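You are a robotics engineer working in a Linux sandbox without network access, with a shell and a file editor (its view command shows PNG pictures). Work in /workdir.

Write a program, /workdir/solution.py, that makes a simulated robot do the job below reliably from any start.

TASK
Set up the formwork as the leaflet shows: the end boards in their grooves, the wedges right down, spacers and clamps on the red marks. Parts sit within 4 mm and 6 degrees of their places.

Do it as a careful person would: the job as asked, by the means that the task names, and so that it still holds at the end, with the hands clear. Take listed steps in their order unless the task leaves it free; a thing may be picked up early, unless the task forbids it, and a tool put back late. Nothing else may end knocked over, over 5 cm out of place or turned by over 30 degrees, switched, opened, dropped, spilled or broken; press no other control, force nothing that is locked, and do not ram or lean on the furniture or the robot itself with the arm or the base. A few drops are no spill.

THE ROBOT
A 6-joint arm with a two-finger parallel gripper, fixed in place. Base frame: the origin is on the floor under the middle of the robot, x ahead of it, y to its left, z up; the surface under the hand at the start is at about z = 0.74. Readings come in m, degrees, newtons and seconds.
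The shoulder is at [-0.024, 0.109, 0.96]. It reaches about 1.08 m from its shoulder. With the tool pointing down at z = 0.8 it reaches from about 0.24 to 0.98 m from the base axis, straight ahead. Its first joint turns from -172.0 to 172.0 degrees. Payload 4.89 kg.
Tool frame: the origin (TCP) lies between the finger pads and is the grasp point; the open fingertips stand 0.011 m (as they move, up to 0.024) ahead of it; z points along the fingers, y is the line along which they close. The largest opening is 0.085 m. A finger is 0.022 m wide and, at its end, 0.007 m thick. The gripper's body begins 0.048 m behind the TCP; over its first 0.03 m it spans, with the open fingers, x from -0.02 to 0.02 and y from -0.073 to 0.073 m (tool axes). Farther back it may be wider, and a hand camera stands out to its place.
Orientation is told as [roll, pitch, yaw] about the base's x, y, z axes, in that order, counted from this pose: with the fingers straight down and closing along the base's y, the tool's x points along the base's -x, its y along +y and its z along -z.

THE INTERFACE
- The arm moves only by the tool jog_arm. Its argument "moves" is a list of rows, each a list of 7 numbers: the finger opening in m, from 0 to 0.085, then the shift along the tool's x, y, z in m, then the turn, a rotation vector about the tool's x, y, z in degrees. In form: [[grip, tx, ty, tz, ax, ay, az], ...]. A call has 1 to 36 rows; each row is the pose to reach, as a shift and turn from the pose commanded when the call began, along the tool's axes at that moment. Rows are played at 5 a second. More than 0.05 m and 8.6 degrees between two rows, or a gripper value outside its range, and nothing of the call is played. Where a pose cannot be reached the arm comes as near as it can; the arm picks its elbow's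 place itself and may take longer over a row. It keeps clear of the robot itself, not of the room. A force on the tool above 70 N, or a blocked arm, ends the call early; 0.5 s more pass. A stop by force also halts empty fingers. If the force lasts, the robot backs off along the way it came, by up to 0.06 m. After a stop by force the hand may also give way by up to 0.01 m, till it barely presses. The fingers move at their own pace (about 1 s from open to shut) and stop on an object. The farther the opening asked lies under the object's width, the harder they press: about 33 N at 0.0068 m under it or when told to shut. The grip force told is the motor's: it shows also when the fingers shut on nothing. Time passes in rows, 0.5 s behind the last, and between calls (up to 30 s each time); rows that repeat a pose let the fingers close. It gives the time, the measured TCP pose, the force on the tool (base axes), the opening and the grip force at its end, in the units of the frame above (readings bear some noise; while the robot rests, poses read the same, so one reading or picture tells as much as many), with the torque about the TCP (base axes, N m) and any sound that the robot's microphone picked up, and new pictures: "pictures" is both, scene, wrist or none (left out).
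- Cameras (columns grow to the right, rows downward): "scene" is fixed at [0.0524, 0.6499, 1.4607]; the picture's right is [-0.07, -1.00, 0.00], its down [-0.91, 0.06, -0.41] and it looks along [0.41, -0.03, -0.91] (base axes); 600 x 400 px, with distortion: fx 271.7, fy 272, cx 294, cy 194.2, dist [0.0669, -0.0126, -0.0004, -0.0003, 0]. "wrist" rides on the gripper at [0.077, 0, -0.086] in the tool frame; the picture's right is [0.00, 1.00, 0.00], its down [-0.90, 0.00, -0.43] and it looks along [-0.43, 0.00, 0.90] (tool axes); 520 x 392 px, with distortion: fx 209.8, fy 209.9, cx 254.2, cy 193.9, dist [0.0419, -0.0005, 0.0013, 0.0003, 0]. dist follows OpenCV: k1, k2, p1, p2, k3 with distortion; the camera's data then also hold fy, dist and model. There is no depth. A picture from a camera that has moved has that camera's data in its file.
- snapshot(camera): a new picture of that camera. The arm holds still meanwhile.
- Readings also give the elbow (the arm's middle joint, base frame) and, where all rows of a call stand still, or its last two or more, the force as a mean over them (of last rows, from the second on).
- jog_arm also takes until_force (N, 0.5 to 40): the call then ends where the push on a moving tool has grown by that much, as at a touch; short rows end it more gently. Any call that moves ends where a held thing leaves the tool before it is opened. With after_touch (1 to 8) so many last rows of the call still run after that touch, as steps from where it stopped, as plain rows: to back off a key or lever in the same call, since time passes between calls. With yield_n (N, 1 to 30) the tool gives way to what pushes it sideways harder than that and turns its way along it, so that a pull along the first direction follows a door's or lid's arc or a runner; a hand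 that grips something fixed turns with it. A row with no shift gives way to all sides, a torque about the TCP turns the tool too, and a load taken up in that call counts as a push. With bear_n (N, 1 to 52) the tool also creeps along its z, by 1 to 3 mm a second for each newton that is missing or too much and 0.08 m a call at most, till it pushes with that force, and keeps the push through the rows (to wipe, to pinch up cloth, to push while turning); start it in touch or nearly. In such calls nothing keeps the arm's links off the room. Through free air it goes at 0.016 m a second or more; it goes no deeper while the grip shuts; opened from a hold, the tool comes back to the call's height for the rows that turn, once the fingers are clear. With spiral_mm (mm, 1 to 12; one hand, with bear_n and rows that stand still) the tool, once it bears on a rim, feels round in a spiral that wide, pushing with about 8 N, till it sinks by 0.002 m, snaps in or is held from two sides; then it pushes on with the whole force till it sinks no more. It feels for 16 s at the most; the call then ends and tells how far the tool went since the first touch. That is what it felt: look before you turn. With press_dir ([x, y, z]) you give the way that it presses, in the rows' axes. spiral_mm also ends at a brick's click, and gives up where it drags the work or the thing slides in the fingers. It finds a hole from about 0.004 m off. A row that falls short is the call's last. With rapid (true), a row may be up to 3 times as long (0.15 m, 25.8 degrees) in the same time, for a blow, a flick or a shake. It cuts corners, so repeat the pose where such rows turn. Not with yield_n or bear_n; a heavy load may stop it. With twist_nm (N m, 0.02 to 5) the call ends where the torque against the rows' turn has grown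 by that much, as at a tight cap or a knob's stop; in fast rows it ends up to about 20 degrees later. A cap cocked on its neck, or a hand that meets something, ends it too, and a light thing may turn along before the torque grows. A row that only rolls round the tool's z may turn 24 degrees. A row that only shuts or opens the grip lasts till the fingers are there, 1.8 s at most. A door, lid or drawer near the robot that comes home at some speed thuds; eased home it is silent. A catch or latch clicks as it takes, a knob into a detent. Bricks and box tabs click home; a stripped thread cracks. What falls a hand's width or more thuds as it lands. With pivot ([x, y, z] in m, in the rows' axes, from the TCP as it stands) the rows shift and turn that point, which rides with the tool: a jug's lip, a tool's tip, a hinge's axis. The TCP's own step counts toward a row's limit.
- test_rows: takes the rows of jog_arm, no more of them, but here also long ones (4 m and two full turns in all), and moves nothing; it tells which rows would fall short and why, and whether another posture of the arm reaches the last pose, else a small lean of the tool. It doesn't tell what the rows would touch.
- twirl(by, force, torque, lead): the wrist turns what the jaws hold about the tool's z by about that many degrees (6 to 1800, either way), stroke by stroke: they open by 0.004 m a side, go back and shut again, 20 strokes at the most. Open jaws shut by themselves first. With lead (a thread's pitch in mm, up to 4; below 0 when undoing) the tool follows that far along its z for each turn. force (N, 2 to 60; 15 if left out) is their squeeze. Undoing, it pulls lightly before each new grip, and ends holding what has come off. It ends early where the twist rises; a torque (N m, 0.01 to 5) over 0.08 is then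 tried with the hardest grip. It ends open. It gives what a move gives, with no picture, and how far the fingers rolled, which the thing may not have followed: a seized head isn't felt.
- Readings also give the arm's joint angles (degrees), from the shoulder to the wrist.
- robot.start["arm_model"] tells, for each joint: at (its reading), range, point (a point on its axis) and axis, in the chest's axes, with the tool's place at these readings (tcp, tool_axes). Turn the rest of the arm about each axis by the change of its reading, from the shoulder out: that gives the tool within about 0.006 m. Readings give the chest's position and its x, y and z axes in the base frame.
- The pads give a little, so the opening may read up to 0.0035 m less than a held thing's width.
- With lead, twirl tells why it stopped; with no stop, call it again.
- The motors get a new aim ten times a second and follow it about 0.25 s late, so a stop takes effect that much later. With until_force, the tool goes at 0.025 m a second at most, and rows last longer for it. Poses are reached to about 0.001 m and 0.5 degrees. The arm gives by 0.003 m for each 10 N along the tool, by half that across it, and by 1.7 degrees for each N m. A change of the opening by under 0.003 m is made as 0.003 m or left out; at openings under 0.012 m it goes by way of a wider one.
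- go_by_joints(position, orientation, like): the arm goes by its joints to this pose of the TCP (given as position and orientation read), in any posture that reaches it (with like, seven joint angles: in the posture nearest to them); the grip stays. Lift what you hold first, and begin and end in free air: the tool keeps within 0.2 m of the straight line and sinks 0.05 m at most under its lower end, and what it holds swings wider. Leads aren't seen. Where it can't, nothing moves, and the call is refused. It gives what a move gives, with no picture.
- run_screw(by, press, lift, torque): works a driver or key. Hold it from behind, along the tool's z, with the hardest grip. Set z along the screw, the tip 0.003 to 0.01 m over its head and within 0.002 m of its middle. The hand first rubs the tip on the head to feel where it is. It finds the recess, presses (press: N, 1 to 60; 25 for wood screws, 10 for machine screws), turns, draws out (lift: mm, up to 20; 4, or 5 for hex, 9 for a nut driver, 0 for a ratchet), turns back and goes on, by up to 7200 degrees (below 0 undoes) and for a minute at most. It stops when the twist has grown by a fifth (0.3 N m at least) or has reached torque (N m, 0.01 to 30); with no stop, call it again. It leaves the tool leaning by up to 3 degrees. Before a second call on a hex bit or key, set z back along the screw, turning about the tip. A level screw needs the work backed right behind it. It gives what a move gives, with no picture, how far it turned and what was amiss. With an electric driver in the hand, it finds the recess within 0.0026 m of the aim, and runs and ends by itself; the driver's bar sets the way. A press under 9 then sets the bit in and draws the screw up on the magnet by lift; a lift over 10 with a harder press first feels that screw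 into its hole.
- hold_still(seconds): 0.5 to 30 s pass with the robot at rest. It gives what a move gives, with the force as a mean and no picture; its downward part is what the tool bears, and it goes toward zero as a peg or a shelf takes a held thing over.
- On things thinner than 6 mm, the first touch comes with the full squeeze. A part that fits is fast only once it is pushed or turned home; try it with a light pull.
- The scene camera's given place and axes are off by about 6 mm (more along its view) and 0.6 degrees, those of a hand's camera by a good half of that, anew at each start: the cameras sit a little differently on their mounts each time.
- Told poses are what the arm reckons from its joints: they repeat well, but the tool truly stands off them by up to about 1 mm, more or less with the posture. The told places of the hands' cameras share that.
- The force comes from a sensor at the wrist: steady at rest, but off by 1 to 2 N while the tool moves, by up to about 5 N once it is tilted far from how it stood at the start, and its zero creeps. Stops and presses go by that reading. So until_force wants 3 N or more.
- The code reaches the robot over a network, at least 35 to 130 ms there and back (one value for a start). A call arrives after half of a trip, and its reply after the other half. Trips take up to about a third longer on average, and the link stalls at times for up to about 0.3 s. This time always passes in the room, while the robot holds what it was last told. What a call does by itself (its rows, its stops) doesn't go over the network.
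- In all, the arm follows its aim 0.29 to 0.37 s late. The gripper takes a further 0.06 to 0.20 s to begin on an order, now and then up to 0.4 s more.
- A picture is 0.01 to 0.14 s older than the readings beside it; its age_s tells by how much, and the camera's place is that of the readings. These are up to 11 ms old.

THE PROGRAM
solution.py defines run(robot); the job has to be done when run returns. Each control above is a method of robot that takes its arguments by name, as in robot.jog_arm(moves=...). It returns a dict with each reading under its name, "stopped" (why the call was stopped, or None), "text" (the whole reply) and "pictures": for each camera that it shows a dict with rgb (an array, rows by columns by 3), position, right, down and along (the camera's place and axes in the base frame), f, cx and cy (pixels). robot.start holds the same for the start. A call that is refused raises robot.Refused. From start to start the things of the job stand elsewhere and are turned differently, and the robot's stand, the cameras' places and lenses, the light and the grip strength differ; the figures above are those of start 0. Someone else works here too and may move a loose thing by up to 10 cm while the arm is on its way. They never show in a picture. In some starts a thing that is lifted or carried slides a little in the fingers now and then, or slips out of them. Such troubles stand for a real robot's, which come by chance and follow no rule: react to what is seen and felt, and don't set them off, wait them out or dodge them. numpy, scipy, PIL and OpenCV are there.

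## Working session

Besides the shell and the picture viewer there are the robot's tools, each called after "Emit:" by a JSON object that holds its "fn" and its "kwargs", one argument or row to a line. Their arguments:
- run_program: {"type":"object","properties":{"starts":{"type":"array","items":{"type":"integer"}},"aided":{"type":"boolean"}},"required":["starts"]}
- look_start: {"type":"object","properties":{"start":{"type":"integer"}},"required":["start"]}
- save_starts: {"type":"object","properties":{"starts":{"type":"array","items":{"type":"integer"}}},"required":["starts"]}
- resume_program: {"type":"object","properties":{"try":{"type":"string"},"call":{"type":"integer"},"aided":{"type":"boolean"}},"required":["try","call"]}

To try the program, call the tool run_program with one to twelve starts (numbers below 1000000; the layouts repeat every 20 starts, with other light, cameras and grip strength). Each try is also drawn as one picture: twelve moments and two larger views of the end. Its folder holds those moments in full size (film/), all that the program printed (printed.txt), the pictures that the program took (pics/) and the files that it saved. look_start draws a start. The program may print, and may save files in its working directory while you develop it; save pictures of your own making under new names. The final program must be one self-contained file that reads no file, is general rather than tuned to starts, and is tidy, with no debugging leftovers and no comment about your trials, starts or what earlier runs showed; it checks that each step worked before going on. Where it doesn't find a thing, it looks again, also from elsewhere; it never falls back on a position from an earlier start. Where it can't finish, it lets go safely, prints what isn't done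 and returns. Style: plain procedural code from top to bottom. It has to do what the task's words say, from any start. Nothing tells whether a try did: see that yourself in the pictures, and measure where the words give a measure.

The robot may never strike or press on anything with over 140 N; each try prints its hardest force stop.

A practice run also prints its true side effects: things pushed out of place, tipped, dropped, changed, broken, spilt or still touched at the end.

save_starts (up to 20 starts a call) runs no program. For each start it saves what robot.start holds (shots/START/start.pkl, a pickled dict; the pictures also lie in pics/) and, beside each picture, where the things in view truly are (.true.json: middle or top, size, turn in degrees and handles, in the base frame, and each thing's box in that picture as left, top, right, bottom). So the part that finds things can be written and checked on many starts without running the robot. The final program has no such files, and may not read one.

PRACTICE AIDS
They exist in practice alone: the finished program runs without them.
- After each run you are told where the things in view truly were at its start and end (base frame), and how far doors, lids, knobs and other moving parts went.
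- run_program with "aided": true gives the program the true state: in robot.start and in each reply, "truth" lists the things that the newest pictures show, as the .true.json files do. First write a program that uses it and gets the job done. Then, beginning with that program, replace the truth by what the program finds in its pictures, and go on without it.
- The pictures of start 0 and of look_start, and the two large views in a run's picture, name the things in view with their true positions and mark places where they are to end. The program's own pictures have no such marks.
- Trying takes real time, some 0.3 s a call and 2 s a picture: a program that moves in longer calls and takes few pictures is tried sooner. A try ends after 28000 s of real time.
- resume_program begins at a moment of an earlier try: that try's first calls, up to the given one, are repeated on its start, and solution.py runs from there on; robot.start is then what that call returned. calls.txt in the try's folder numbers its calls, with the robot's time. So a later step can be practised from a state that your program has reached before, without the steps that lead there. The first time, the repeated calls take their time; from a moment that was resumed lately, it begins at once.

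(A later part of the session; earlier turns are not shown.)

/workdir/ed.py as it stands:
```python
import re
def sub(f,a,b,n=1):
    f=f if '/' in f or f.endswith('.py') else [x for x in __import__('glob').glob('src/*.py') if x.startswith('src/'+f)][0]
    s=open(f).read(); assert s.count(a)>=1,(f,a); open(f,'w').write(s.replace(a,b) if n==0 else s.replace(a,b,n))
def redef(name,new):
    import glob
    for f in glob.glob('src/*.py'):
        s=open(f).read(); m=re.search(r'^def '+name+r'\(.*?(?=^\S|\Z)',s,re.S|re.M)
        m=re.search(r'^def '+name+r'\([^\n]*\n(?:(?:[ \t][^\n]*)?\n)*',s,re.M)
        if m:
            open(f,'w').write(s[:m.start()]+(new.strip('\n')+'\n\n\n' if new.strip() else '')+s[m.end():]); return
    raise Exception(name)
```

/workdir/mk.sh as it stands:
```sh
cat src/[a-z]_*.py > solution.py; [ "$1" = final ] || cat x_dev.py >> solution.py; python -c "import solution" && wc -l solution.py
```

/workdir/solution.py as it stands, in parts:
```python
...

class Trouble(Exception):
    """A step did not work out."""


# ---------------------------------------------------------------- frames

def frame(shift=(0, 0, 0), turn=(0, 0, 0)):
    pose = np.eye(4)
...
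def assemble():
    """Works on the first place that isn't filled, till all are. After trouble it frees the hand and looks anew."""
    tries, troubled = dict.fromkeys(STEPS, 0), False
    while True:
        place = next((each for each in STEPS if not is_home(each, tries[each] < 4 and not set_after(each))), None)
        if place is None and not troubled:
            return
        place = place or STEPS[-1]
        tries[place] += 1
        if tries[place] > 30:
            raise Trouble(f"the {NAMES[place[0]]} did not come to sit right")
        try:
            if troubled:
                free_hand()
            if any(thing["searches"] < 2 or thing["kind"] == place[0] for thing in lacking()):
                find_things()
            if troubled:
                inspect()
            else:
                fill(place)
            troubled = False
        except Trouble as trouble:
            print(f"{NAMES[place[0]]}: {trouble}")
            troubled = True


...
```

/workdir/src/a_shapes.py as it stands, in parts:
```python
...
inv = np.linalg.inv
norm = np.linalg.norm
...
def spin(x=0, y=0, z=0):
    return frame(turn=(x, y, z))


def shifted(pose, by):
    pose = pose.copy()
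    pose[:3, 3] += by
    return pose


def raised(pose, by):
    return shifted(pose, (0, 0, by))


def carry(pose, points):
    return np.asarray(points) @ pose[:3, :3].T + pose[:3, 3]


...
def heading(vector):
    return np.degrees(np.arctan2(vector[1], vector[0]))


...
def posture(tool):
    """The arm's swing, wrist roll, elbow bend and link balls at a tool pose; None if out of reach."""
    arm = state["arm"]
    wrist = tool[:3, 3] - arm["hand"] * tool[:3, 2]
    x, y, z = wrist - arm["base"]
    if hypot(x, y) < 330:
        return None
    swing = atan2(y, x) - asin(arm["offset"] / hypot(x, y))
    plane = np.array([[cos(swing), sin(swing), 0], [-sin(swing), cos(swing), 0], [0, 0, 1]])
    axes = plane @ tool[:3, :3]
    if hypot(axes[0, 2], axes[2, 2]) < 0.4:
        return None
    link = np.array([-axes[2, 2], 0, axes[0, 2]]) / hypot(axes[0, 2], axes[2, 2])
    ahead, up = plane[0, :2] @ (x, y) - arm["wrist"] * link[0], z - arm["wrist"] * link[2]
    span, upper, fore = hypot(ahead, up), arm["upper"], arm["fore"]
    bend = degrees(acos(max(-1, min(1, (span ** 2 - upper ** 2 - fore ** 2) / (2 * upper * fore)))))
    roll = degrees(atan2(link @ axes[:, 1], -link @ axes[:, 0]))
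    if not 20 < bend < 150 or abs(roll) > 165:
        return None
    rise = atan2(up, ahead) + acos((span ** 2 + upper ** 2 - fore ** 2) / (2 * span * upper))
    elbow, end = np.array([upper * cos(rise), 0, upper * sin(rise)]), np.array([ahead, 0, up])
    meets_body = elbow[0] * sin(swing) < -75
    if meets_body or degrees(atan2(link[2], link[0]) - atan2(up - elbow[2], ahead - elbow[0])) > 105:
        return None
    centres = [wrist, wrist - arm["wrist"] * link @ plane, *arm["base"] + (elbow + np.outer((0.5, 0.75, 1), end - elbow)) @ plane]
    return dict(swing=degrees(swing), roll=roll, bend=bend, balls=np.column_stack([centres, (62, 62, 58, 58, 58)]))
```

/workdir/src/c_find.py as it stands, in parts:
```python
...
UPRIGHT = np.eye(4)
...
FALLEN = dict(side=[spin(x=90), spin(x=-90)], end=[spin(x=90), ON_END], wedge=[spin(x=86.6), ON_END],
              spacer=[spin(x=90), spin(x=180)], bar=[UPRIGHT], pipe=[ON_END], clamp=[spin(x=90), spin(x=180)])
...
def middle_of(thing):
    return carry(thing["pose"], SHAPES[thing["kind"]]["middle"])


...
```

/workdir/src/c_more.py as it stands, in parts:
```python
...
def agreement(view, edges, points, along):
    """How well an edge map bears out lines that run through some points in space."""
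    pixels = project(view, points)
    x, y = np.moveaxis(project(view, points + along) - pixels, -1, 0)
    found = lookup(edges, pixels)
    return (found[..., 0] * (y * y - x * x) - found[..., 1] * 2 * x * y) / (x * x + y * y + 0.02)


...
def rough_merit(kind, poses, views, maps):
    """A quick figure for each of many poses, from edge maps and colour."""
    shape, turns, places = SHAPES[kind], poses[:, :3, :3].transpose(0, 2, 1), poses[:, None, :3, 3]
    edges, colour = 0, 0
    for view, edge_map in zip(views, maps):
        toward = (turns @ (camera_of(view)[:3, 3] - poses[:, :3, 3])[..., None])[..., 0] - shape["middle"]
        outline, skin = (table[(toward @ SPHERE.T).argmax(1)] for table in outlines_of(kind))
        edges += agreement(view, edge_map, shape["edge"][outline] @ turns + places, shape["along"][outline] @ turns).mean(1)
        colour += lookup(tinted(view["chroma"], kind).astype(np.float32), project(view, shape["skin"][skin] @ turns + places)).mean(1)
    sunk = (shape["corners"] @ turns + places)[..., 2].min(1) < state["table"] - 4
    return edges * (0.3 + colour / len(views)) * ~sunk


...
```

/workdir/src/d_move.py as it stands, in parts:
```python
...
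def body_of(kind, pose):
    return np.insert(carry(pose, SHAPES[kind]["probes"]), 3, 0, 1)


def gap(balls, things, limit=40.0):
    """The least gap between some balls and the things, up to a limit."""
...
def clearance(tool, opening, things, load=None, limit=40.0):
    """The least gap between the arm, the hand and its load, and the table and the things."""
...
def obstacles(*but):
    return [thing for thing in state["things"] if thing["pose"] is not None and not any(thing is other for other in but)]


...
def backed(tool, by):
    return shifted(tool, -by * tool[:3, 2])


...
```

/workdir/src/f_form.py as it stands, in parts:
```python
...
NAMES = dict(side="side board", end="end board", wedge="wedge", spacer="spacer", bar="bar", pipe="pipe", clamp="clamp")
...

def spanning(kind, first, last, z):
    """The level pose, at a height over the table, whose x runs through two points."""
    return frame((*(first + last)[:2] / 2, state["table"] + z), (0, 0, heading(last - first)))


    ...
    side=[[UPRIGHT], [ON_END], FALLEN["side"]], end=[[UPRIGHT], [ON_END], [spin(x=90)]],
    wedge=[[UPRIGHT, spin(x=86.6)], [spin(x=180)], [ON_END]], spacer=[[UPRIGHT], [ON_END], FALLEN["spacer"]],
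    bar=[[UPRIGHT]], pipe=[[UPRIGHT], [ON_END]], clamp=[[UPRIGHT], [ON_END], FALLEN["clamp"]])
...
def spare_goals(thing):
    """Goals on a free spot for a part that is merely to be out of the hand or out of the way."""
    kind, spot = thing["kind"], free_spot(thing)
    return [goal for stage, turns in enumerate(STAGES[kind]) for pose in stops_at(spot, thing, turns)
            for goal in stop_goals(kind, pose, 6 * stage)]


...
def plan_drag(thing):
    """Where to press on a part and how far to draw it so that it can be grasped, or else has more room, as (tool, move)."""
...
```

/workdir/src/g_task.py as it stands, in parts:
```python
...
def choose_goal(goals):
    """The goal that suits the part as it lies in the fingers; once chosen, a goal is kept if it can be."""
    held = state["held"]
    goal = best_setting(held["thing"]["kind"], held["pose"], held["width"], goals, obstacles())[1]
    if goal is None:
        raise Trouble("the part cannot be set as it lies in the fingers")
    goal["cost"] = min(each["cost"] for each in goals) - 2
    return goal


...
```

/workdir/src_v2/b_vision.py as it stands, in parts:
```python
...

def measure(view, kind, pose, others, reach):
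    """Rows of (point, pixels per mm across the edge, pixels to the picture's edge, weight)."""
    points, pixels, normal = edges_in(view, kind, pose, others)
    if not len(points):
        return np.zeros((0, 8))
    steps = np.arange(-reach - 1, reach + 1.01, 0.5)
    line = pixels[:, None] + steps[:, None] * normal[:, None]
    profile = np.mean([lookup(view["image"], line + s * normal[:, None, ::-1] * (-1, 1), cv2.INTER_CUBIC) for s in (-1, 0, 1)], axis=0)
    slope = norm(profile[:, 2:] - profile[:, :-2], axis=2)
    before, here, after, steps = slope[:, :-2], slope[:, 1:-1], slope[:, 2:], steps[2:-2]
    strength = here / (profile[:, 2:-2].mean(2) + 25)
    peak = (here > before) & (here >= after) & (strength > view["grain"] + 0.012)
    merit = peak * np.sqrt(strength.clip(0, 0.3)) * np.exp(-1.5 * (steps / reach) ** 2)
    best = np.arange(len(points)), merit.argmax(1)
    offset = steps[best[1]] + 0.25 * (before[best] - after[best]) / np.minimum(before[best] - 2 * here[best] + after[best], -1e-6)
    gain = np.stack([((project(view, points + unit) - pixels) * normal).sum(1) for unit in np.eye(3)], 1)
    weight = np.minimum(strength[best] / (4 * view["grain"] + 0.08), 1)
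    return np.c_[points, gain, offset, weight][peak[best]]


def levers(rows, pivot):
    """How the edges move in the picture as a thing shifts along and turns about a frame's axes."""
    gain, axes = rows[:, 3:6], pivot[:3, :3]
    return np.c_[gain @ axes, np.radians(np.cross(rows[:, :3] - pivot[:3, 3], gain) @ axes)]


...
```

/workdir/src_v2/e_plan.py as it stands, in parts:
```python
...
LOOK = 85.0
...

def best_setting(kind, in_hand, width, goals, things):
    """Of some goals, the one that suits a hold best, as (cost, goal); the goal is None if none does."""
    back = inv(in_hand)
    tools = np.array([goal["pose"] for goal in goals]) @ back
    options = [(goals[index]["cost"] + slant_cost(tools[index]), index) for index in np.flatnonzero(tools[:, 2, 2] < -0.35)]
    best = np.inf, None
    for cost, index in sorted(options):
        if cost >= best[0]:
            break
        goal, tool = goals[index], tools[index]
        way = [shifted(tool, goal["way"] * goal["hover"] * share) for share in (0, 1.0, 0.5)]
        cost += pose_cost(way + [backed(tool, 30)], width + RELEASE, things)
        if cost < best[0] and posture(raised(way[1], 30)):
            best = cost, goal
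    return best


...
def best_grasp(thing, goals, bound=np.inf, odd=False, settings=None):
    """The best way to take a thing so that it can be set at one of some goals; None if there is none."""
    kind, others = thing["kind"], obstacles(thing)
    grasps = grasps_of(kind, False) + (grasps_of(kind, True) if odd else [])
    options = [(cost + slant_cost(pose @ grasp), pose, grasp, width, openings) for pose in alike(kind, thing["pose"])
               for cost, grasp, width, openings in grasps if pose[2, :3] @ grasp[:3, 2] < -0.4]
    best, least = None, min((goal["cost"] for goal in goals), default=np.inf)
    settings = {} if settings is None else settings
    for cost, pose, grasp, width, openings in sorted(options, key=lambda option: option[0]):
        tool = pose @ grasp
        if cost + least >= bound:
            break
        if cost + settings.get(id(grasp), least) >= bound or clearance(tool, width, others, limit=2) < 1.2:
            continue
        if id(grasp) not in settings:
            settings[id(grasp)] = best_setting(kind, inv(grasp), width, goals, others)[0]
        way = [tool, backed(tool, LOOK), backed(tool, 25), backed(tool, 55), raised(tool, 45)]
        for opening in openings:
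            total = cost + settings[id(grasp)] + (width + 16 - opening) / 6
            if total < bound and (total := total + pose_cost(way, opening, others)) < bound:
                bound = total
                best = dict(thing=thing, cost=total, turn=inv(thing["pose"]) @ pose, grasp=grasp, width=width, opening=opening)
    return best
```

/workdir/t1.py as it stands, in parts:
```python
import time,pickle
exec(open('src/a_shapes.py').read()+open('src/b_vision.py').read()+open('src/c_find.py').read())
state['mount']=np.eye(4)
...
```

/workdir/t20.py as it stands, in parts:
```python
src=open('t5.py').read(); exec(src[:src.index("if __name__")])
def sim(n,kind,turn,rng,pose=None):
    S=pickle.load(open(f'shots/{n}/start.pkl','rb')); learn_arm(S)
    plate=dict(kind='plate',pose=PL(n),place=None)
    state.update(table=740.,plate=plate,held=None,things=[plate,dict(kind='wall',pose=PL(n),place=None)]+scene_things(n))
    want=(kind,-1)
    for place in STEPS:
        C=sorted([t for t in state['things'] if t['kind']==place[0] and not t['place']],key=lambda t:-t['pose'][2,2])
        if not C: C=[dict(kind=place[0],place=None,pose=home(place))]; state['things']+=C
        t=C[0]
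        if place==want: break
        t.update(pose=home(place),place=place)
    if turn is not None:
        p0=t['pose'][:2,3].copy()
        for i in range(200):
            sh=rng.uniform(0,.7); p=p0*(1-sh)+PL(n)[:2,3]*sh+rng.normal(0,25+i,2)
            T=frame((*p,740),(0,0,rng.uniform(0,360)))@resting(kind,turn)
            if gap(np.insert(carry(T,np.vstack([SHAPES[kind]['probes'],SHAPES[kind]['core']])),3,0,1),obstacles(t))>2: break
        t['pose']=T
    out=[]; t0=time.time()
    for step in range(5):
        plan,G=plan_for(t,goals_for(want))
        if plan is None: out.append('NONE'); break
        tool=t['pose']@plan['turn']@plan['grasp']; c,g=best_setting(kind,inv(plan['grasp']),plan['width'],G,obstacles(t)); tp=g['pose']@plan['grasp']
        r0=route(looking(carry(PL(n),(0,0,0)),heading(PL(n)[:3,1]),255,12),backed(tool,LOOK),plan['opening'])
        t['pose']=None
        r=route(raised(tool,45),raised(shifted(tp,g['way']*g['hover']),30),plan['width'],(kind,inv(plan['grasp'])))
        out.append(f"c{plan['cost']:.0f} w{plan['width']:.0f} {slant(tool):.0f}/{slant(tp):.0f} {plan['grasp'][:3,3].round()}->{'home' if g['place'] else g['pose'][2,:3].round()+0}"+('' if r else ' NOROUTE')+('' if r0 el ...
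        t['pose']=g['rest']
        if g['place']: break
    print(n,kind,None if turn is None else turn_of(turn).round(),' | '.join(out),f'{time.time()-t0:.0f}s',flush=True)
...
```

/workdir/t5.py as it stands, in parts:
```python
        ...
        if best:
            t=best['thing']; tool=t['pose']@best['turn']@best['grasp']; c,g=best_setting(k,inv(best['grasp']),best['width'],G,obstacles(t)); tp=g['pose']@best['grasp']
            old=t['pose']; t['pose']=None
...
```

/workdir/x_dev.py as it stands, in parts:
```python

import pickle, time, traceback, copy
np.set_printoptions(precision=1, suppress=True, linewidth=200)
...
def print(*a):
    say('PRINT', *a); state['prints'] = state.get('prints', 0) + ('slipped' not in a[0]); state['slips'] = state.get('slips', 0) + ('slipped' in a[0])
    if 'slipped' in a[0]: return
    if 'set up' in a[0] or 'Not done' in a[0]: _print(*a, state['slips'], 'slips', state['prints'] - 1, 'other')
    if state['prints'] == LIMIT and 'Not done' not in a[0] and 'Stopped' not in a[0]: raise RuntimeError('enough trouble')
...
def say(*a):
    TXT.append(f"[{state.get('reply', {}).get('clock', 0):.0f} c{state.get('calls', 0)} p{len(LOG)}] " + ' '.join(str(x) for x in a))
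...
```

```bash
cd /workdir && python - <<'E'
from ed import *
import glob,re
sub('a','''class Trouble(Exception):
    """A step did not work out."""
''','''class Trouble(Exception):
    """A step did not work out."""


# A picture that shows too little can also leave a fit without data.
FAILURES = (Trouble, ValueError, IndexError)
''')
sub('g','except Trouble as trouble','except FAILURES as trouble',0)
for f in glob.glob('src/*.py'):
    s=re.sub(r'\n{4,}','\n\n\n',open(f).read()).rstrip('\n')+('\n' if 'g_task' in f else '\n\n\n'); open(f,'w').write(s)
s=open('x_dev.py').read()
s=s.replace("    say('PRINT', *a);","    if sys.exc_info()[0] not in (None, Trouble): say('Error', traceback.format_exc())\n    say('PRINT', *a);").replace('import pickle,','import sys, pickle,')
open('x_dev.py','w').write(s)
E
sh mk.sh final; python - <<'E'
import ast,re
s=open('/workdir/solution.py').read(); t=ast.parse(s)
names=[n.name for n in t.body if isinstance(n,(ast.FunctionDef,ast.ClassDef))]+[x.id for n in t.body if isinstance(n,ast.Assign) for x in n.targets if isinstance(x,ast.Name)]+[a.asname or a.name for n in t.body if isinstance(n,(ast.Import,ast.ImportFrom)) for a in n.names]
print([n for n in names if len(re.findall(r'\b'+n+r'\b',s))<2]); print([n for n in set(names) if names.count(n)>1])
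for f in ast.walk(t):
    if isinstance(f,ast.FunctionDef):
        st={x.id for x in ast.walk(f) if isinstance(x,ast.Name) and isinstance(x.ctx,ast.Store)}|{a.arg for a in f.args.args}; ld={x.id for x in ast.walk(f) if isinstance(x,ast.Name) and isinstance(x.ctx,ast.Load)}
        if st-ld-{'_'}: print(f.name,'unused',st-ld)
        if st&set(names): print(f.name,'shadows',st&set(names))
print(sorted(map(len,s.split('\n')))[-12:])
E
```

```text
1897 solution.py
[]
[]
measure shadows {'merit', 'offset'}
rough_merit shadows {'edge_map'}
looking shadows {'target'}
view_of shadows {'target'}
best_setting unused {'kind'}
spanning unused {'kind'}
[139, 139, 140, 140, 141, 141, 142, 144, 144, 144, 144, 148]
```

```bash
cd /workdir && export OMP_NUM_THREADS=1 OPENBLAS_NUM_THREADS=1 && python - <<'E'
from ed import *
import re
s=open('src/b_vision.py').read(); a=s.index('def measure('); b=s.index('def levers(')
s=s[:a]+re.sub(r'\boffset\b','across',re.sub(r'\bmerit\b','worth',s[a:b]))+s[b:]; open('src/b_vision.py','w').write(s)
s=open('src/c_more.py').read(); s=s.replace('for view, edge_map in zip','for view, picture in zip').replace('agreement(view, edge_map,','agreement(view, picture,'); open('src/c_more.py','w').write(s)
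s=open('src/d_move.py').read(); s=re.sub(r'\btarget\b','point',s); open('src/d_move.py','w').write(s)
sub('e','def best_setting(kind, in_hand','def best_setting(in_hand'); sub('e','best_setting(kind, inv(grasp)','best_setting(inv(grasp)')
sub('g','best_setting(held["thing"]["kind"], held["pose"]','best_setting(held["pose"]')
sub('f','def spanning(kind, first','def spanning(first'); sub('f','spanning(kind, ','spanning(',0)
sub('t5.py','best_setting(k,','best_setting('); sub('t20.py','best_setting(kind,','best_setting(')
E
sh mk.sh; (python t5.py 0 6 9 12 17 & python t20.py 5 side,end,wedge,spacer,clamp,pipe; wait) | cut -c1-200
```

```text
1995 solution.py
13 side [90.  0.  0.] c37 w70 30/60 [-7. 12. 35.]->[-1.  0.  0.] | c11 w21 38/52 [-11.   0.  67.]->home 4s
16 side [-90.   0.   0.] c37 w70 30/60 [ -7. -12.  35.]->[-1.  0.  0.] | c11 w21 37/52 [-11.   0.  67.]->home 4s
0 si 2/0/0|si 3/15/15|en 0/0/0|en 1/0/0|we 2/0/3|we 15/30/30|sp 5/0/18|sp 8/0/18|ba 8/0/16|ba 8/4/16|pi 0/0/0|pi 0/0/0|cl 4/15/15/11|cl 3/15/15/16 9s
11 end [90.  0.  0.] NONE 4s
6 end [ 0. 90.  0.] c11 w15 53/38 [-9.  0. 69.]->home 0s
15 wedge [87.  0.  0.] NONE 2s
6 wedge [ 0. 90.  0.] c20 w20 30/60 [14.  0. 85.]->home 0s
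6 si 0/0/0|si 1/0/0|en 0/0/0|en 0/0/0|we 2/0/3|we 4/15/12|sp 5/0/18|sp 5/0/18|ba 8/0/16|ba 8/0/16|pi 0/0/0|pi 2/8/8|cl 3/15/15|cl 3/15/15/16 9s
0 spacer [90.  0.  0.] c52 w27 30/60 [ 11. -20.  14.]->[1. 0. 0.] | c26 w22 38/52 [14.  0. 30.]->[0. 0. 1.] | c5 w22 0/18 [-0.  0. 36.]->home 9s
9 si 1/0/0|si 2/8/8|en 0/0/0|en 0/0/0|we 2/0/3|we 3/0/3|sp 5/0/18|sp 5/0/18|ba 13/16/16|ba 16/20/16|pi 0/0/0|pi 0/0/0|cl 3/15/15|cl 3/15/15/16 10s
12 si 0/0/0|si 0/0/0|en 0/0/0|en 0/0/0|we 2/0/3|we 3/8/4|sp 5/0/18|sp 9/0/18/11|ba 8/0/16|ba 8/0/16|pi 4/22/23|pi 6/23/23|cl 3/15/15|cl 3/15/15/16 8s
16 spacer [180.   0.   0.] c69 w22 15/15 [-6.  0. -9.]->[ 0.  0. -1.] | c51 w22 30/60 [10.  0. -3.]->[1. 0. 0.] | c25 w22 45/45 [12.  0. 31.]->[0. 0. 1.] | c5 w22 0/18 [-0.  0. 36.]->home 14s
10 clamp [90.  0.  0.] NONE 2s
18 clamp [180.   0.   0.] NONE 1s
9 pipe [ 0. 90.  0.] c21 w25 30/60 [17.  0. 66.]->home 0s
17 si 1/0/0|si 1/0/0|en 0/0/0|en 0/0/0|we 2/0/3|we 2/0/3|sp 5/0/18|sp 5/0/18|ba 8/4/16|ba 9/12/16|pi 0/0/0|pi 0/0/0|cl 3/15/15|cl 3/15/15/16 9s
```

```bash
cd /workdir && export OMP_NUM_THREADS=1 OPENBLAS_NUM_THREADS=1 && cat > t29.py <<'E'
src=open('t20.py').read()
src=src.replace("if plan is None: out.append('NONE'); break","""if plan is None:
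            NAMES.update(side=1,end=1,wedge=1,spacer=1,bar=1,pipe=1,clamp=1)
            near=sorted((round(gap(body_of(kind,t['pose']),[o],99)),o['kind']) for o in obstacles(t))[:2]
            d=plan_drag(t); out.append(f"NONE {near} spare={bool(best_grasp(t,spare_goals(t),150,True))} drag={d and d[1]}")
            if not d: break
            t['pose']=shifted(t['pose'],d[1]); continue""").replace('range(5)','range(7)')
exec(src)
E
(python t29.py 5 side,end,wedge,spacer,clamp,pipe & python t29.py 6 end,wedge,clamp,end,wedge,clamp,side,spacer ; wait) | grep NONE | cut -c1-220
```

```text
11 end [90.  0.  0.] NONE [(3, 'plate'), (12, 'spacer')] spare=False drag=None 3s
15 wedge [87.  0.  0.] NONE [(35, 'leaflet'), (87, 'plate')] spare=False drag=None 2s
8 end [90.  0.  0.] NONE [(6, 'stand'), (8, 'clamp')] spare=False drag=[-25.98 -15.     0.  ] | c41 w70 30/60 [ 9. 15. 35.]->[1. 0. 0.] | c15 w15 45/45 [-20.   0.  68.]->home 16s
4 wedge [87.  0.  0.] NONE [(3, 'stand'), (5, 'plate')] spare=True drag=[-25.98 -15.     0.  ] | NONE [(18, 'plate'), (30, 'stand')] spare=False drag=[25.98 15.    0.  ] | NONE [(3, 'stand'), (5, 'plate')] spare=True dra
10 clamp [90.  0.  0.] NONE [(88, 'plate'), (99, 'bar')] spare=False drag=None 2s
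11 clamp [90.  0.  0.] NONE [(14, 'plate'), (48, 'side')] spare=False drag=None 2s
18 clamp [180.   0.   0.] NONE [(99, 'bar'), (99, 'bar')] spare=False drag=None 2s
15 clamp [180.   0.   0.] NONE [(99, 'bar'), (99, 'bar')] spare=False drag=None 1s
17 wedge [87.  0.  0.] NONE [(30, 'plate'), (60, 'side')] spare=True drag=[-15.    25.98   0.  ] | NONE [(37, 'plate'), (68, 'side')] spare=True drag=[-15.    25.98   0.  ] | NONE [(45, 'plate'), (76, 'side')] spare=True
11 spacer [90.  0.  0.] NONE [(25, 'pipe'), (49, 'plate')] spare=False drag=None 2s
11 spacer [180.   0.   0.] NONE [(76, 'clamp'), (99, 'bar')] spare=False drag=None 1s
```

```bash
cd /workdir && export OMP_NUM_THREADS=1 OPENBLAS_NUM_THREADS=1 && python - <<'E'
from ed import *
sub('a','meets_body = elbow[0] * sin(swing) < -75','meets_body = swing > 0 and elbow[0] * sin(swing) < -75')
E
(python t29.py 5 side,end,wedge,spacer,clamp,pipe,side,end,wedge,spacer,clamp,pipe,bar,15 & python t29.py 6 end,wedge,clamp,end,wedge,clamp,side,spacer,end,wedge,clamp,end,wedge,clamp,side,spacer ; wait) > t29.out; wc -l t29.out; grep "NONE\|NOROUTE" t29.out | cut -c1-260; (python t5.py 0 1 2 3 4 5 6 7 8 9 & python t5.py 10 11 12 13 14 15 16 17 18 19; wait) | grep "NO\| [1-9][0-9]/" | cut -c1-170
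```

```text
56 t29.out
8 end [90.  0.  0.] NONE [(6, 'stand'), (8, 'clamp')] spare=False drag=[-25.98 -15.     0.  ] | c41 w70 30/60 [ 9. 15. 35.]->[1. 0. 0.] | c15 w15 45/45 [-20.   0.  68.]->home 14s
18 side [-90.   0.   0.] NONE [(4, 'plate'), (38, 'side')] spare=False drag=[15.   25.98  0.  ] | c36 w70 30/60 [  7. -12.  35.]->[1. 0. 0.] | c11 w21 45/45 [-10.   0.  68.]->home 8s
17 wedge [87.  0.  0.] NONE [(30, 'plate'), (60, 'side')] spare=True drag=[-15.    25.98   0.  ] | NONE [(37, 'plate'), (68, 'side')] spare=True drag=[-15.    25.98   0.  ] | NONE [(45, 'plate'), (76, 'side')] spare=True drag=[-15.    25.98   0.  ] | NONE [(53
11 wedge [87.  0.  0.] NONE [(12, 'leaflet'), (97, 'stand')] spare=True drag=[-25.98 -15.     0.  ] | NONE [(27, 'leaflet'), (71, 'stand')] spare=True drag=[-15.   -25.98   0.  ] | NONE [(53, 'leaflet'), (56, 'stand')] spare=True drag=[-15.   -25.98   0.  ] | 
18 spacer [90.  0.  0.] NONE [(4, 'plate'), (44, 'wedge')] spare=False drag=[-25.98  15.     0.  ] | c53 w27 30/60 [11. 20. 13.]->[1. 0. 0.] | c26 w22 52/38 [-11.   0.  33.]->[0. 0. 1.] | c5 w22 0/18 [-0.  0. 36.]->home 18s
12 wedge [87.  0.  0.] NONE [(42, 'plate'), (76, 'side')] spare=True drag=[ 15.   -25.98   0.  ] | NONE [(70, 'plate'), (99, 'bar')] spare=True drag=[30.  0.  0.] | NONE [(87, 'pipe'), (92, 'plate')] spare=True drag=[-25.98 -15.     0.  ] | NONE [(84, 'plate')
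18 wedge [87.  0.  0.] NONE [(7, 'stand'), (80, 'plate')] spare=True drag=[ 25.98 -15.     0.  ] | c17 w35 34/49 [ 0. 19. 85.]->home 3s
0 si 2/0/0|si 3/15/15|en 0/0/0|en 1/0/0|we 2/0/3|we 15/30/30|sp 5/0/18|sp 8/0/18|ba 8/0/16|ba 8/4/16|pi 0/0/0|pi 0/0/0|cl 4/15/15/11|cl 3/15/15/16 9s
15 si 1/0/0|si 1/0/0|en 0/0/0|en 0/0/0|we 2/0/3|wedge NONE(1)|sp 5/0/18|sp 5/0/18|ba 8/0/16|ba 8/0/16|pi 0/0/0|pi 0/0/0|cl 3/15/15|cl 3/15/15/16 7s
16 si 1/0/0|si 1/0/0|en 0/0/0|en 0/0/0|we 2/0/3|we 19/27/57|sp 5/0/18|sp 5/0/18|ba 8/0/16|ba 8/0/16|pi 0/0/0|pi 0/0/0|cl 3/15/15|cl 3/15/15/16 6s
8 si 0/0/0|si 1/0/0|en 0/0/0|en 0/0/0|we 2/0/3|we 2/0/3|sp 5/0/18|sp 5/0/18|ba 9/12/16|ba 12/16/16|pi 0/0/0|pi 0/0/0|cl 3/15/15|cl 3/15/15/16 12s
9 si 1/0/0|si 2/8/8|en 0/0/0|en 0/0/0|we 2/0/3|we 3/0/3|sp 5/0/18|sp 5/0/18|ba 13/16/16|ba 16/20/16|pi 0/0/0|pi 0/0/0|cl 3/15/15|cl 3/15/15/16 8s
```

```bash
cd /workdir && export OMP_NUM_THREADS=1 OPENBLAS_NUM_THREADS=1 && python - <<'E'
from ed import *
sub('f','wedge=[[UPRIGHT, spin(x=86.6)], ','wedge=[[UPRIGHT], [spin(x=86.6)], ')
E
(python t29.py 7 15,wedge,wedge,wedge,wedge,wedge,wedge,wedge,wedge,wedge,wedge,wedge,wedge,side,end,wedge,spacer,clamp,pipe,bar,pipe,bar,pipe,bar,side,end,spacer,clamp & python t29.py 6 end,wedge,clamp,end,wedge,clamp,side,spacer,end,wedge,clamp,end,wedge,clamp,side,spacer ; wait) > t29.out; wc -l t29.out; grep "NOROUTE\|None" t29.out | cut -c1-260;  grep -v "home [0-9]*s$" t29.out | cut -c1-260; sh mk.sh
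```

```text
81 t29.out
15 wedge None c40 w15 15/15 [-18.   0.  30.]->[-1.  0.  0.] | c20 w20 52/38 [-13.   0.  94.]->home 3s
2 side [90.  0.  0.] c37 w70 30/60 [-7. 12. 35.]->[-1.  0.  0.] | c11 w21 38/52 [11.  0. 67.]->home NOROUTE0 4s
2 side [90.  0.  0.] c37 w70 30/60 [-7. 12. 35.]->[-1.  0.  0.] | c11 w21 38/52 [11.  0. 67.]->home NOROUTE0 4s
1995 solution.py
```

```bash
cd /workdir && export OMP_NUM_THREADS=1 OPENBLAS_NUM_THREADS=1 && cat > t30.py <<'E'
src=open('t20.py').read(); src=src[:src.rindex("if __name__")]
src=src.replace("        t['pose']=None\n","""        if not r0:
            g0=backed(tool,LOOK); print('goal',g0[:3,3],heading(g0[:3,3]),norm(g0[:2,3]),g0[:3,2],carry(inv(PL(n)),middle_of(t)),{k:v for k,v in posture(g0).items() if k!='balls'})
            for up in (0,20,50,100,160): print(up,[round(clearance(shifted(raised(g0,up),-s*g0[:3,3]*(1,1,0)),plan['opening'],obstacles())) for s in (-.1,0,.03,.07,.13,.2)])
        t['pose']=None
""")
exec(src)
for s in range(3): sim(2,'side',FALLEN['side'][0],np.random.default_rng(s))
E
python t30.py
```

```text
goal [ 36.67 482.36 968.59] 85.6526602209159 483.747111967365 [ 0.3   0.53 -0.79] [-230.  -270.   149.8] {'swing': 83.91654784022704, 'roll': 19.383909930110732, 'bend': 137.52953230669678}
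0 [-9, 26, 39, 40, -100, -100]
20 [-9, 26, 39, 40, -100, -100]
50 [-9, 26, 39, -100, -100, -100]
100 [4, -100, -100, -100, -100, -100]
160 [40, -100, -100, -100, -100, -100]
2 side [90.  0.  0.] c37 w70 30/60 [ 7. 12. 35.]->[1. 0. 0.] | c11 w21 38/52 [11.  0. 67.]->home NOROUTE0 4s
goal [ 36.67 482.36 968.59] 85.6526602209159 483.7471119673649 [ 0.3   0.53 -0.79] [-230.  -270.   149.8] {'swing': 83.91654784022704, 'roll': 19.383909930110732, 'bend': 137.52953230669678}
0 [-9, 26, 39, 40, -100, -100]
20 [-9, 26, 39, 40, -100, -100]
50 [-9, 26, 39, -100, -100, -100]
100 [4, -100, -100, -100, -100, -100]
160 [40, -100, -100, -100, -100, -100]
2 side [90.  0.  0.] c36 w70 30/60 [-7. 12. 35.]->[-1.  0.  0.] | c11 w21 38/52 [11.  0. 67.]->home NOROUTE0 4s
goal [ 36.67 482.36 968.59] 85.6526602209159 483.7471119673649 [ 0.3   0.53 -0.79] [-230.  -270.   149.8] {'swing': 83.91654784022704, 'roll': 19.383909930110732, 'bend': 137.52953230669678}
0 [-9, 26, 39, 40, -100, -100]
20 [-9, 26, 39, 40, -100, -100]
50 [-9, 26, 39, -100, -100, -100]
100 [4, -100, -100, -100, -100, -100]
160 [40, -100, -100, -100, -100, -100]
2 side [90.  0.  0.] c45 w70 30/60 [-67.  12.  35.]->[-1.  0.  0.] | c11 w21 38/52 [11.  0. 67.]->home NOROUTE0 3s
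```

```bash
cd /workdir && ls && wc -l src/*.py && cat mk.sh && cat src/d_move.py
```

```text
cols.pkl
ed.py
explore_base.py
h.py
held.pkl
m2.py
m3.py
m_parts.py
m_plate.py
meas.py
mk.sh
mkres.py
ov.py
ovm.py
pics
plate.pkl
plates.pkl
runs
shots
show.py
solution.py
src
src_v1
src_v2
start0
sv.py
t0.py
t1.py
t10.py
t11.py
t12.py
t13.py
t14.py
t15.py
t16.py
t17.py
t18.py
t19.py
t2.py
t20.py
t21.py
t22.py
t23.py
t24.py
t25.py
t26.py
t27.py
t28.py
t29.out
t29.py
t3.py
t30.py
t4.py
t5.py
t6.py
t7.py
t8.py
t9.py
tr.sh
v
x_dev.py
x_survey.py
x_track.py
  272 src/a_shapes.py
  225 src/b_vision.py
  227 src/c_find.py
  161 src/c_more.py
  203 src/d_move.py
  124 src/e_plan.py
  184 src/f_form.py
  501 src/g_task.py
 1897 total
cat src/[a-z]_*.py > solution.py; [ "$1" = final ] || cat x_dev.py >> solution.py; python -c "import solution" && wc -l solution.py
# ---------------------------------------------------------------- moving

DOWN = spin(y=180)


def note(reply):
    """Keeps a reply's readings."""
    tool = np.eye(4)
    tool[:3, :3] = Rotation.from_euler("xyz", reply["orientation"], degrees=True).as_matrix()
    state["tool"] = frame(np.array(reply["position"]) * 1000 + state["bias"]) @ tool @ DOWN
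    state["opening"] = min(reply["width"] * 1000, 85.3)
    state["force"] = np.array(reply.get("mean force") or reply["force"], float)
    state["reply"] = reply
    return reply


def play(poses, grip=None, **options):
    """Plays tool poses as rows; tells whether all were played. The reckoned aim is drawn toward the readings."""
    if grip is not None:
        state["grip"] = float(np.clip(grip, 0, 85))
    for first in range(0, len(poses), 36):
        batch = poses[first:first + 36]
        steps = [inv(state["aim"]) @ pose for pose in batch]
        rows = [[state["grip"] / 1000, *(step[:3, 3] / 1000).tolist(), *turn_of(step).tolist()] for step in steps]
        try:
            reply = note(state["robot"].jog_arm(moves=rows, **options))
        except state["robot"].Refused as refusal:
            raise Trouble(f"a move was refused ({refusal})") from refusal
        miss = inv(batch[-1]) @ state["tool"]
        if reply["stopped"] or not is_near(batch[-1], state["tool"], 12, 4):
            state["aim"] = state["tool"]
            return False
        state["aim"] = batch[-1] @ frame(0.4 * miss[:3, 3], 0.3 * turn_of(miss))
    return True


def lean_and_yaw(tool):
    """Splits the tool's turn into a lean and a yaw, the yaw counted so as to pass the wrist's free range."""
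    axis = np.cross((0, 0, -1), tool[:3, 2])
    lean = axis / max(norm(axis), 1e-9) * np.degrees(np.arctan2(norm(axis), -tool[2, 2]))
    joints = posture(tool)
    middle = joints["swing"] - joints["roll"] if joints else heading(tool[:3, 3]) - 12
    return np.r_[lean[:2], middle + wrap(heading(-(spin(*-lean) @ tool)[:3, 0]) - middle)]


def glide(start, goal, step=45.0, turn=8.0):
    """Poses along a straight line that speed up and slow down smoothly."""
    first, last = (np.r_[pose[:3, 3], lean_and_yaw(pose)] for pose in (start, goal))
    span = last - first
    count = int(1.5 * max(norm(span[:3]) / step, (norm(span[3:5]) + abs(span[5])) / turn)) + 1
    share = np.arange(1, count + 1) / count
    return [frame(p[:3], (p[3], p[4], 0)) @ spin(z=p[5]) @ DOWN for p in first + span * (share ** 2 * (3 - 2 * share))[:, None]]


def bulk(tool, opening, load):
    """Balls (x, y, z, radius) for the hand and its load, which is given as (kind, pose in the tool)."""
    balls = hand_balls(round(opening))
    if load is not None:
        balls = np.vstack([balls, body_of(*load)])
    return np.column_stack([carry(tool, balls[:, :3]), balls[:, 3]])


def body_of(kind, pose):
    return np.insert(carry(pose, SHAPES[kind]["probes"]), 3, 0, 1)


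def gap(balls, things, limit=40.0):
    """The least gap between some balls and the things, up to a limit."""
    if not things:
        return limit
    shapes, poses = [SHAPES[thing["kind"]] for thing in things], np.array([thing["pose"] for thing in things])
    middles, halves = (np.array([shape[key] for shape in shapes])[..., None] for key in ("middle", "half"))
    local = poses[:, :3, :3].transpose(0, 2, 1) @ (balls[:, :3].T - poses[:, :3, 3:])
    near = (abs(local - middles) - halves).max(1) - balls[:, 3] < limit
    return min([limit] + [(distance(local[index].T[near[index]], shapes[index]["solids"]) - balls[near[index], 3]).min()
                          for index in np.flatnonzero(near.any(1))])


def headroom(balls):
    return (balls[:, 2] - balls[:, 3]).min() - state["table"]


def clearance(tool, opening, things, load=None, limit=40.0):
    """The least gap between the arm, the hand and its load, and the table and the things."""
    joints = posture(tool)
    if joints is None:
        return -100.0
    balls = np.vstack([bulk(tool, opening, load), joints["balls"]])
    return min(headroom(balls), gap(balls, things, limit))


def direct_route(start, goal, opening, load):
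    """A clear way from one tool pose to another: up, across above all loose things, and down."""
    things = obstacles()

    def leg_is_clear(first, last, need, growth, wanted):
        return all(clearance(pose, opening, things, load, wanted) >= min(wanted, need + growth * norm(pose[:3, 3] - first[:3, 3]))
                   for pose in glide(first, last, 20, 6)[::-1])

    ends = (start, goal)
    needs = [max(clearance(end, opening, things, load), least) - 1.5 for end, least in zip(ends, (-5, 0))]
    top = max(end[2, 3] + max(0, 110 - headroom(bulk(end, opening, load))) for end in ends)
    for wanted in (24.0, 9.0):
        for rise in (0, 25, 55, 100, 160, 230):
            stops = []
            for end, need in zip(ends, needs):
                above = raised(end, top + rise - end[2, 3])
                drawn = [(shifted(above, -share * end[:3, 3] * (1, 1, 0)), 0.15 * (share > 0)) for share in (0, 0.03, 0.07, 0.13, 0.2)]
                stops.append(next((stop for stop, growth in drawn if clearance(stop, opening, things, load, wanted) >= wanted
                                   and leg_is_clear(end, stop, need, growth, wanted)), None))
            if all(stop is not None for stop in stops) and leg_is_clear(*stops, wanted, 0, wanted):
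                return glide(start, stops[0]) + glide(*stops) + glide(stops[1], goal) + [goal]
    return None


def route(start, goal, opening, load=None):
    """A clear way, if need be by a stop in easy reach, which leads round the robot's base or out of an awkward posture."""
    if path := direct_route(start, goal, opening, load):
        return path
    bearing = (heading(start[:3, 3]) + heading(goal[:3, 3])) / 2
    stop = spin(z=bearing) @ frame((580, 0, state["table"] + 300)) @ DOWN
    way_out = [start]
    for pose in glide(start, stop, 20, 4):
        if posture(way_out[-1]) is None:
            way_out.append(pose)
    legs = [direct_route(way_out[-1], stop, opening, load), direct_route(stop, goal, opening, load)]
    return way_out + legs[0] + legs[1] if all(legs) else None


def obstacles(*but):
    return [thing for thing in state["things"] if thing["pose"] is not None and not any(thing is other for other in but)]


def still_held():
    return state["held"] is not None and state["opening"] > state["held"]["width"] - 5


def check_hold():
    if state["held"] is not None and not still_held():
        raise Trouble("the part slipped out of the fingers")


def follow(path, grip):
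    """Plays a path through free air."""
    played = play(path, grip)
    check_hold()
    if not played:
        raise Trouble("the hand was stopped on its way")


def travel(goal, grip=None):
    """Takes the hand, with what it holds, to a pose by a clear way."""
    held = state["held"]
    load = held and (held["thing"]["kind"], held["pose"])
    path = route(state["aim"], goal, max(state["opening"], grip or 0), load)
    if path is None:
        raise Trouble("there is no clear way for the hand")
    follow(path, grip)


def slide(goal, grip=None):
    """A short straight move in free air."""
    follow(glide(state["aim"], goal, 14, 4) + [goal], grip)


def creep(goal, force, step=2.0):
    """A slow straight move that ends at a touch; tells whether it got to the end without one."""
    move = inv(state["aim"]) @ goal
    count = int(np.clip(norm(move[:3, 3]) / step, 2, 36))
    shares = np.arange(1, count + 1) / count
    return play([state["aim"] @ frame(move[:3, 3] * share, turn_of(move) * share) for share in shares], until_force=force)


def backed(tool, by):
    return shifted(tool, -by * tool[:3, 2])


def snap(camera="wrist"):
    reply = state["robot"].snapshot(camera=camera)
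    if camera == "scene":
        return make_view(reply["pictures"][camera])
    return make_view(reply["pictures"][camera], state["tool"], state["opening"])


def looking(point, yaw, away, pitch):
    """The tool pose from which the hand camera has a point in the free middle of its picture."""
    tool = spin(z=yaw) @ spin(y=pitch) @ DOWN
    return frame(np.array(point) - tool[:3, :3] @ (CAMERA + away * np.array((-0.26, 0, 0.966)))) @ tool


def view_of(point, yaw=None, away=370, pitches=(10, 0, -10, -20, -30, -40)):
    """Takes a picture of a point from above, or from as near there as the arm gets; gives a list with that one, or an empty list."""
    for pitch in pitches:
        tool = looking(point, heading(point) if yaw is None else yaw, away, pitch)
        if clearance(tool, 85, obstacles()) > 20 and (path := route(state["aim"], tool, 85)):
            if not play(path, 85):
                if "force" in (state["reply"]["stopped"] or ""):
                    raise Trouble("the hand was stopped on its way")
                play([state["aim"]] * 2)
            return [snap()]
    return []
```

```bash
cd /workdir && cat src/e_plan.py
```

```text
# ---------------------------------------------------------------- planning grasps

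# Where a part can be held: the point, the axis along which the fingers close, the width there,
# how far the fingertips may reach past the point, and what speaks against that hold.
HOLDS = dict(
    side=[((x, 0, 58), "y", 20.8, (10, 4), abs(x) / 12) for x in (0, -20, 20)],
    end=[((x, 0, 58), "y", 14.8, (10, 4), abs(x) / 10) for x in (0, -15, 15, -30, 30)],
    wedge=[((0, y, 73), "x", 35, (10, 4), abs(y) / 6) for y in (0, -4, 4, -7, 7)] + [((0, 0, 77), "y", 19.5, (8, 3), 4)],
    spacer=[((x, 0, 19), "y", 22, (7, 3), abs(x) / 5) for x in (0, -8, 8, -15, 15, -24, 24, -40, 40)],
    bar=[((x, 0, 0), "y", 10.4, (7, 3), abs(x) / 12) for x in (0, -15, 15, -35, 35)],
    pipe=[((0, 0, 56), "y", 25, (10, 4), 0)],
    clamp=[((x, 0, 36), "y", 19.4, (8, 3), abs(x) / 10) for x in (0, -15, 15)])

# Further holds, from all round, for a part that has fallen.
ODD_HOLDS = dict(
    side=[((x, 0, 35), "z", 69.8, (7, 3, -1), abs(x) / 7) for x in (0, -15, 15, -35, 35, -60, 60, -90, 90)]
    + [((x, 0, 58), "y", 20.8, (10, 4), abs(x) / 7) for x in (-50, 50, -90, 90)],
    end=[((x, 0, 35), "z", 69.5, (5, 2, -1), abs(x) / 10) for x in (0, -20, 20, -40, 40)]
    + [((x, 0, z), "y", 14.8, (10, 4), 3) for x in (-45, 45) for z in (35, 58)],
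    wedge=[((0, 0, z), "x", 35, (5, 1), 2) for z in (30, 50, 70)] + [((0, 0, z), "y", 11.3 + z / 8.5, (12, 6), 3) for z in (35, 55, 72)],
    spacer=[((x, 0, 13.5), axis, width, (9, 5, 1), abs(x) / 10) for x in (0, -41, 41) for axis, width in (("y", 22), ("z", 27))],
    bar=[((x, 0, 0), "y", 10.4, (7, 3), abs(x) / 8) for x in (-60, 60, -90, 90)],
    pipe=[((0, 0, z), "y", 25, (10, 6, 2), 1) for z in (35, 50)],
    clamp=[((x, 0, 36), axis, width, (7, 3, -1), abs(x) / 8) for x in (0, -15, 15, -35, 35, -55, 55) for axis, width in (("y", 19.4), ("z", 11.9))])
CLOSING = dict(x=spin(z=90), y=UPRIGHT, z=spin(x=90))

# The turns about its middle that leave a part looking the same.
SAME = dict(
    side=[UPRIGHT, spin(y=180)], end=[UPRIGHT, spin(z=180), spin(x=180), spin(y=180)],
    wedge=[UPRIGHT, spin(z=180)], spacer=[UPRIGHT, spin(z=180)], clamp=[UPRIGHT, spin(z=180)],
    bar=[spin(z=flip) @ spin(x=roll) for flip in (0, 180) for roll in range(0, 360, 4)],
    pipe=[spin(x=flip) @ spin(z=turn) for flip in (0, 180) for turn in range(0, 360, 15)])

# Tilting the hand this far lets its camera see the end face of the part in the fingers.
TILT = dict(clamp=15)

LOOK = 85.0
RELEASE = 8.0


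def alike(kind, pose):
    middle = frame(SHAPES[kind]["middle"])
    return [pose @ middle @ turn @ inv(middle) for turn in SAME[kind]]


def slant(tool):
    return degrees(acos(max(-1, min(1, -tool[2, 2]))))


def slant_cost(tool):
    return slant(tool) / 15 + (slant(tool) / 30) ** 2


def pose_cost(tools, opening, things):
    """What speaks against some tool poses: tight gaps, a stretched arm, a twisted wrist."""
    least = 6.0
    for tool in tools:
        least = clearance(tool, opening, things, limit=least)
        if least < 1.2:
            return np.inf
    joints = [posture(tool) for tool in tools]
    bend, roll = min(each["bend"] for each in joints), max(abs(each["roll"]) for each in joints)
    return (6 - least) ** 2 / 3 + max(0, 32 - bend) / 5 + roll / 200 + max(0, roll - 145) / 8


def best_setting(in_hand, width, goals, things):
    """Of some goals, the one that suits a hold best, as (cost, goal); the goal is None if none does."""
    back = inv(in_hand)
    tools = np.array([goal["pose"] for goal in goals]) @ back
    options = [(goals[index]["cost"] + slant_cost(tools[index]), index) for index in np.flatnonzero(tools[:, 2, 2] < -0.35)]
    best = np.inf, None
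    for cost, index in sorted(options):
        if cost >= best[0]:
            break
        goal, tool = goals[index], tools[index]
        way = [shifted(tool, goal["way"] * goal["hover"] * share) for share in (0, 1.0, 0.5)]
        cost += pose_cost(way + [backed(tool, 30)], width + RELEASE, things)
        if cost < best[0] and posture(raised(way[1], 30)):
            best = cost, goal
    return best


@cache
def grasps_of(kind, odd):
    """The ways to hold a part, as (cost, the tool's pose in the part, width, openings in which the hand clears the part)."""
    part, grasps = [dict(kind=kind, pose=UPRIGHT)], []
    for point, axis, width, depths, cost in (ODD_HOLDS if odd else HOLDS)[kind]:
        for tilt in range(-180, 180, 15) if odd else np.arange(-97.5, 98, 7.5):
            for flip in (0, 180) if kind == "side" or axis == "z" else (0,):
                for depth in depths:
                    grasp = frame(point) @ CLOSING[axis] @ spin(z=flip) @ spin(y=tilt) @ DOWN @ frame((0, 0, depth - fingertip(width)))
                    against = cost + (depths[0] - depth) / 4 + (3 if odd else np.clip(TILT.get(kind, -99) + tilt, 0, 20) * 0.4)
                    openings = [opening for opening in (min(width + 16, 85), width + 11, width + 7)
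                                if all(gap(bulk(backed(grasp, by), opening, None), part, 2) > 1.2 for by in (0, 20, 40))]
                    if openings:
                        grasps.append((against, grasp, width, openings))
    return grasps


def best_grasp(thing, goals, bound=np.inf, odd=False, settings=None):
    """The best way to take a thing so that it can be set at one of some goals; None if there is none."""
    kind, others = thing["kind"], obstacles(thing)
    grasps = grasps_of(kind, False) + (grasps_of(kind, True) if odd else [])
    options = [(cost + slant_cost(pose @ grasp), pose, grasp, width, openings) for pose in alike(kind, thing["pose"])
               for cost, grasp, width, openings in grasps if pose[2, :3] @ grasp[:3, 2] < -0.4]
    best, least = None, min((goal["cost"] for goal in goals), default=np.inf)
    settings = {} if settings is None else settings
    for cost, pose, grasp, width, openings in sorted(options, key=lambda option: option[0]):
        tool = pose @ grasp
        if cost + least >= bound:
            break
        if cost + settings.get(id(grasp), least) >= bound or clearance(tool, width, others, limit=2) < 1.2:
            continue
        if id(grasp) not in settings:
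            settings[id(grasp)] = best_setting(inv(grasp), width, goals, others)[0]
        way = [tool, backed(tool, LOOK), backed(tool, 25), backed(tool, 55), raised(tool, 45)]
        for opening in openings:
            total = cost + settings[id(grasp)] + (width + 16 - opening) / 6
            if total < bound and (total := total + pose_cost(way, opening, others)) < bound:
                bound = total
                best = dict(thing=thing, cost=total, turn=inv(thing["pose"]) @ pose, grasp=grasp, width=width, opening=opening)
    return best
```

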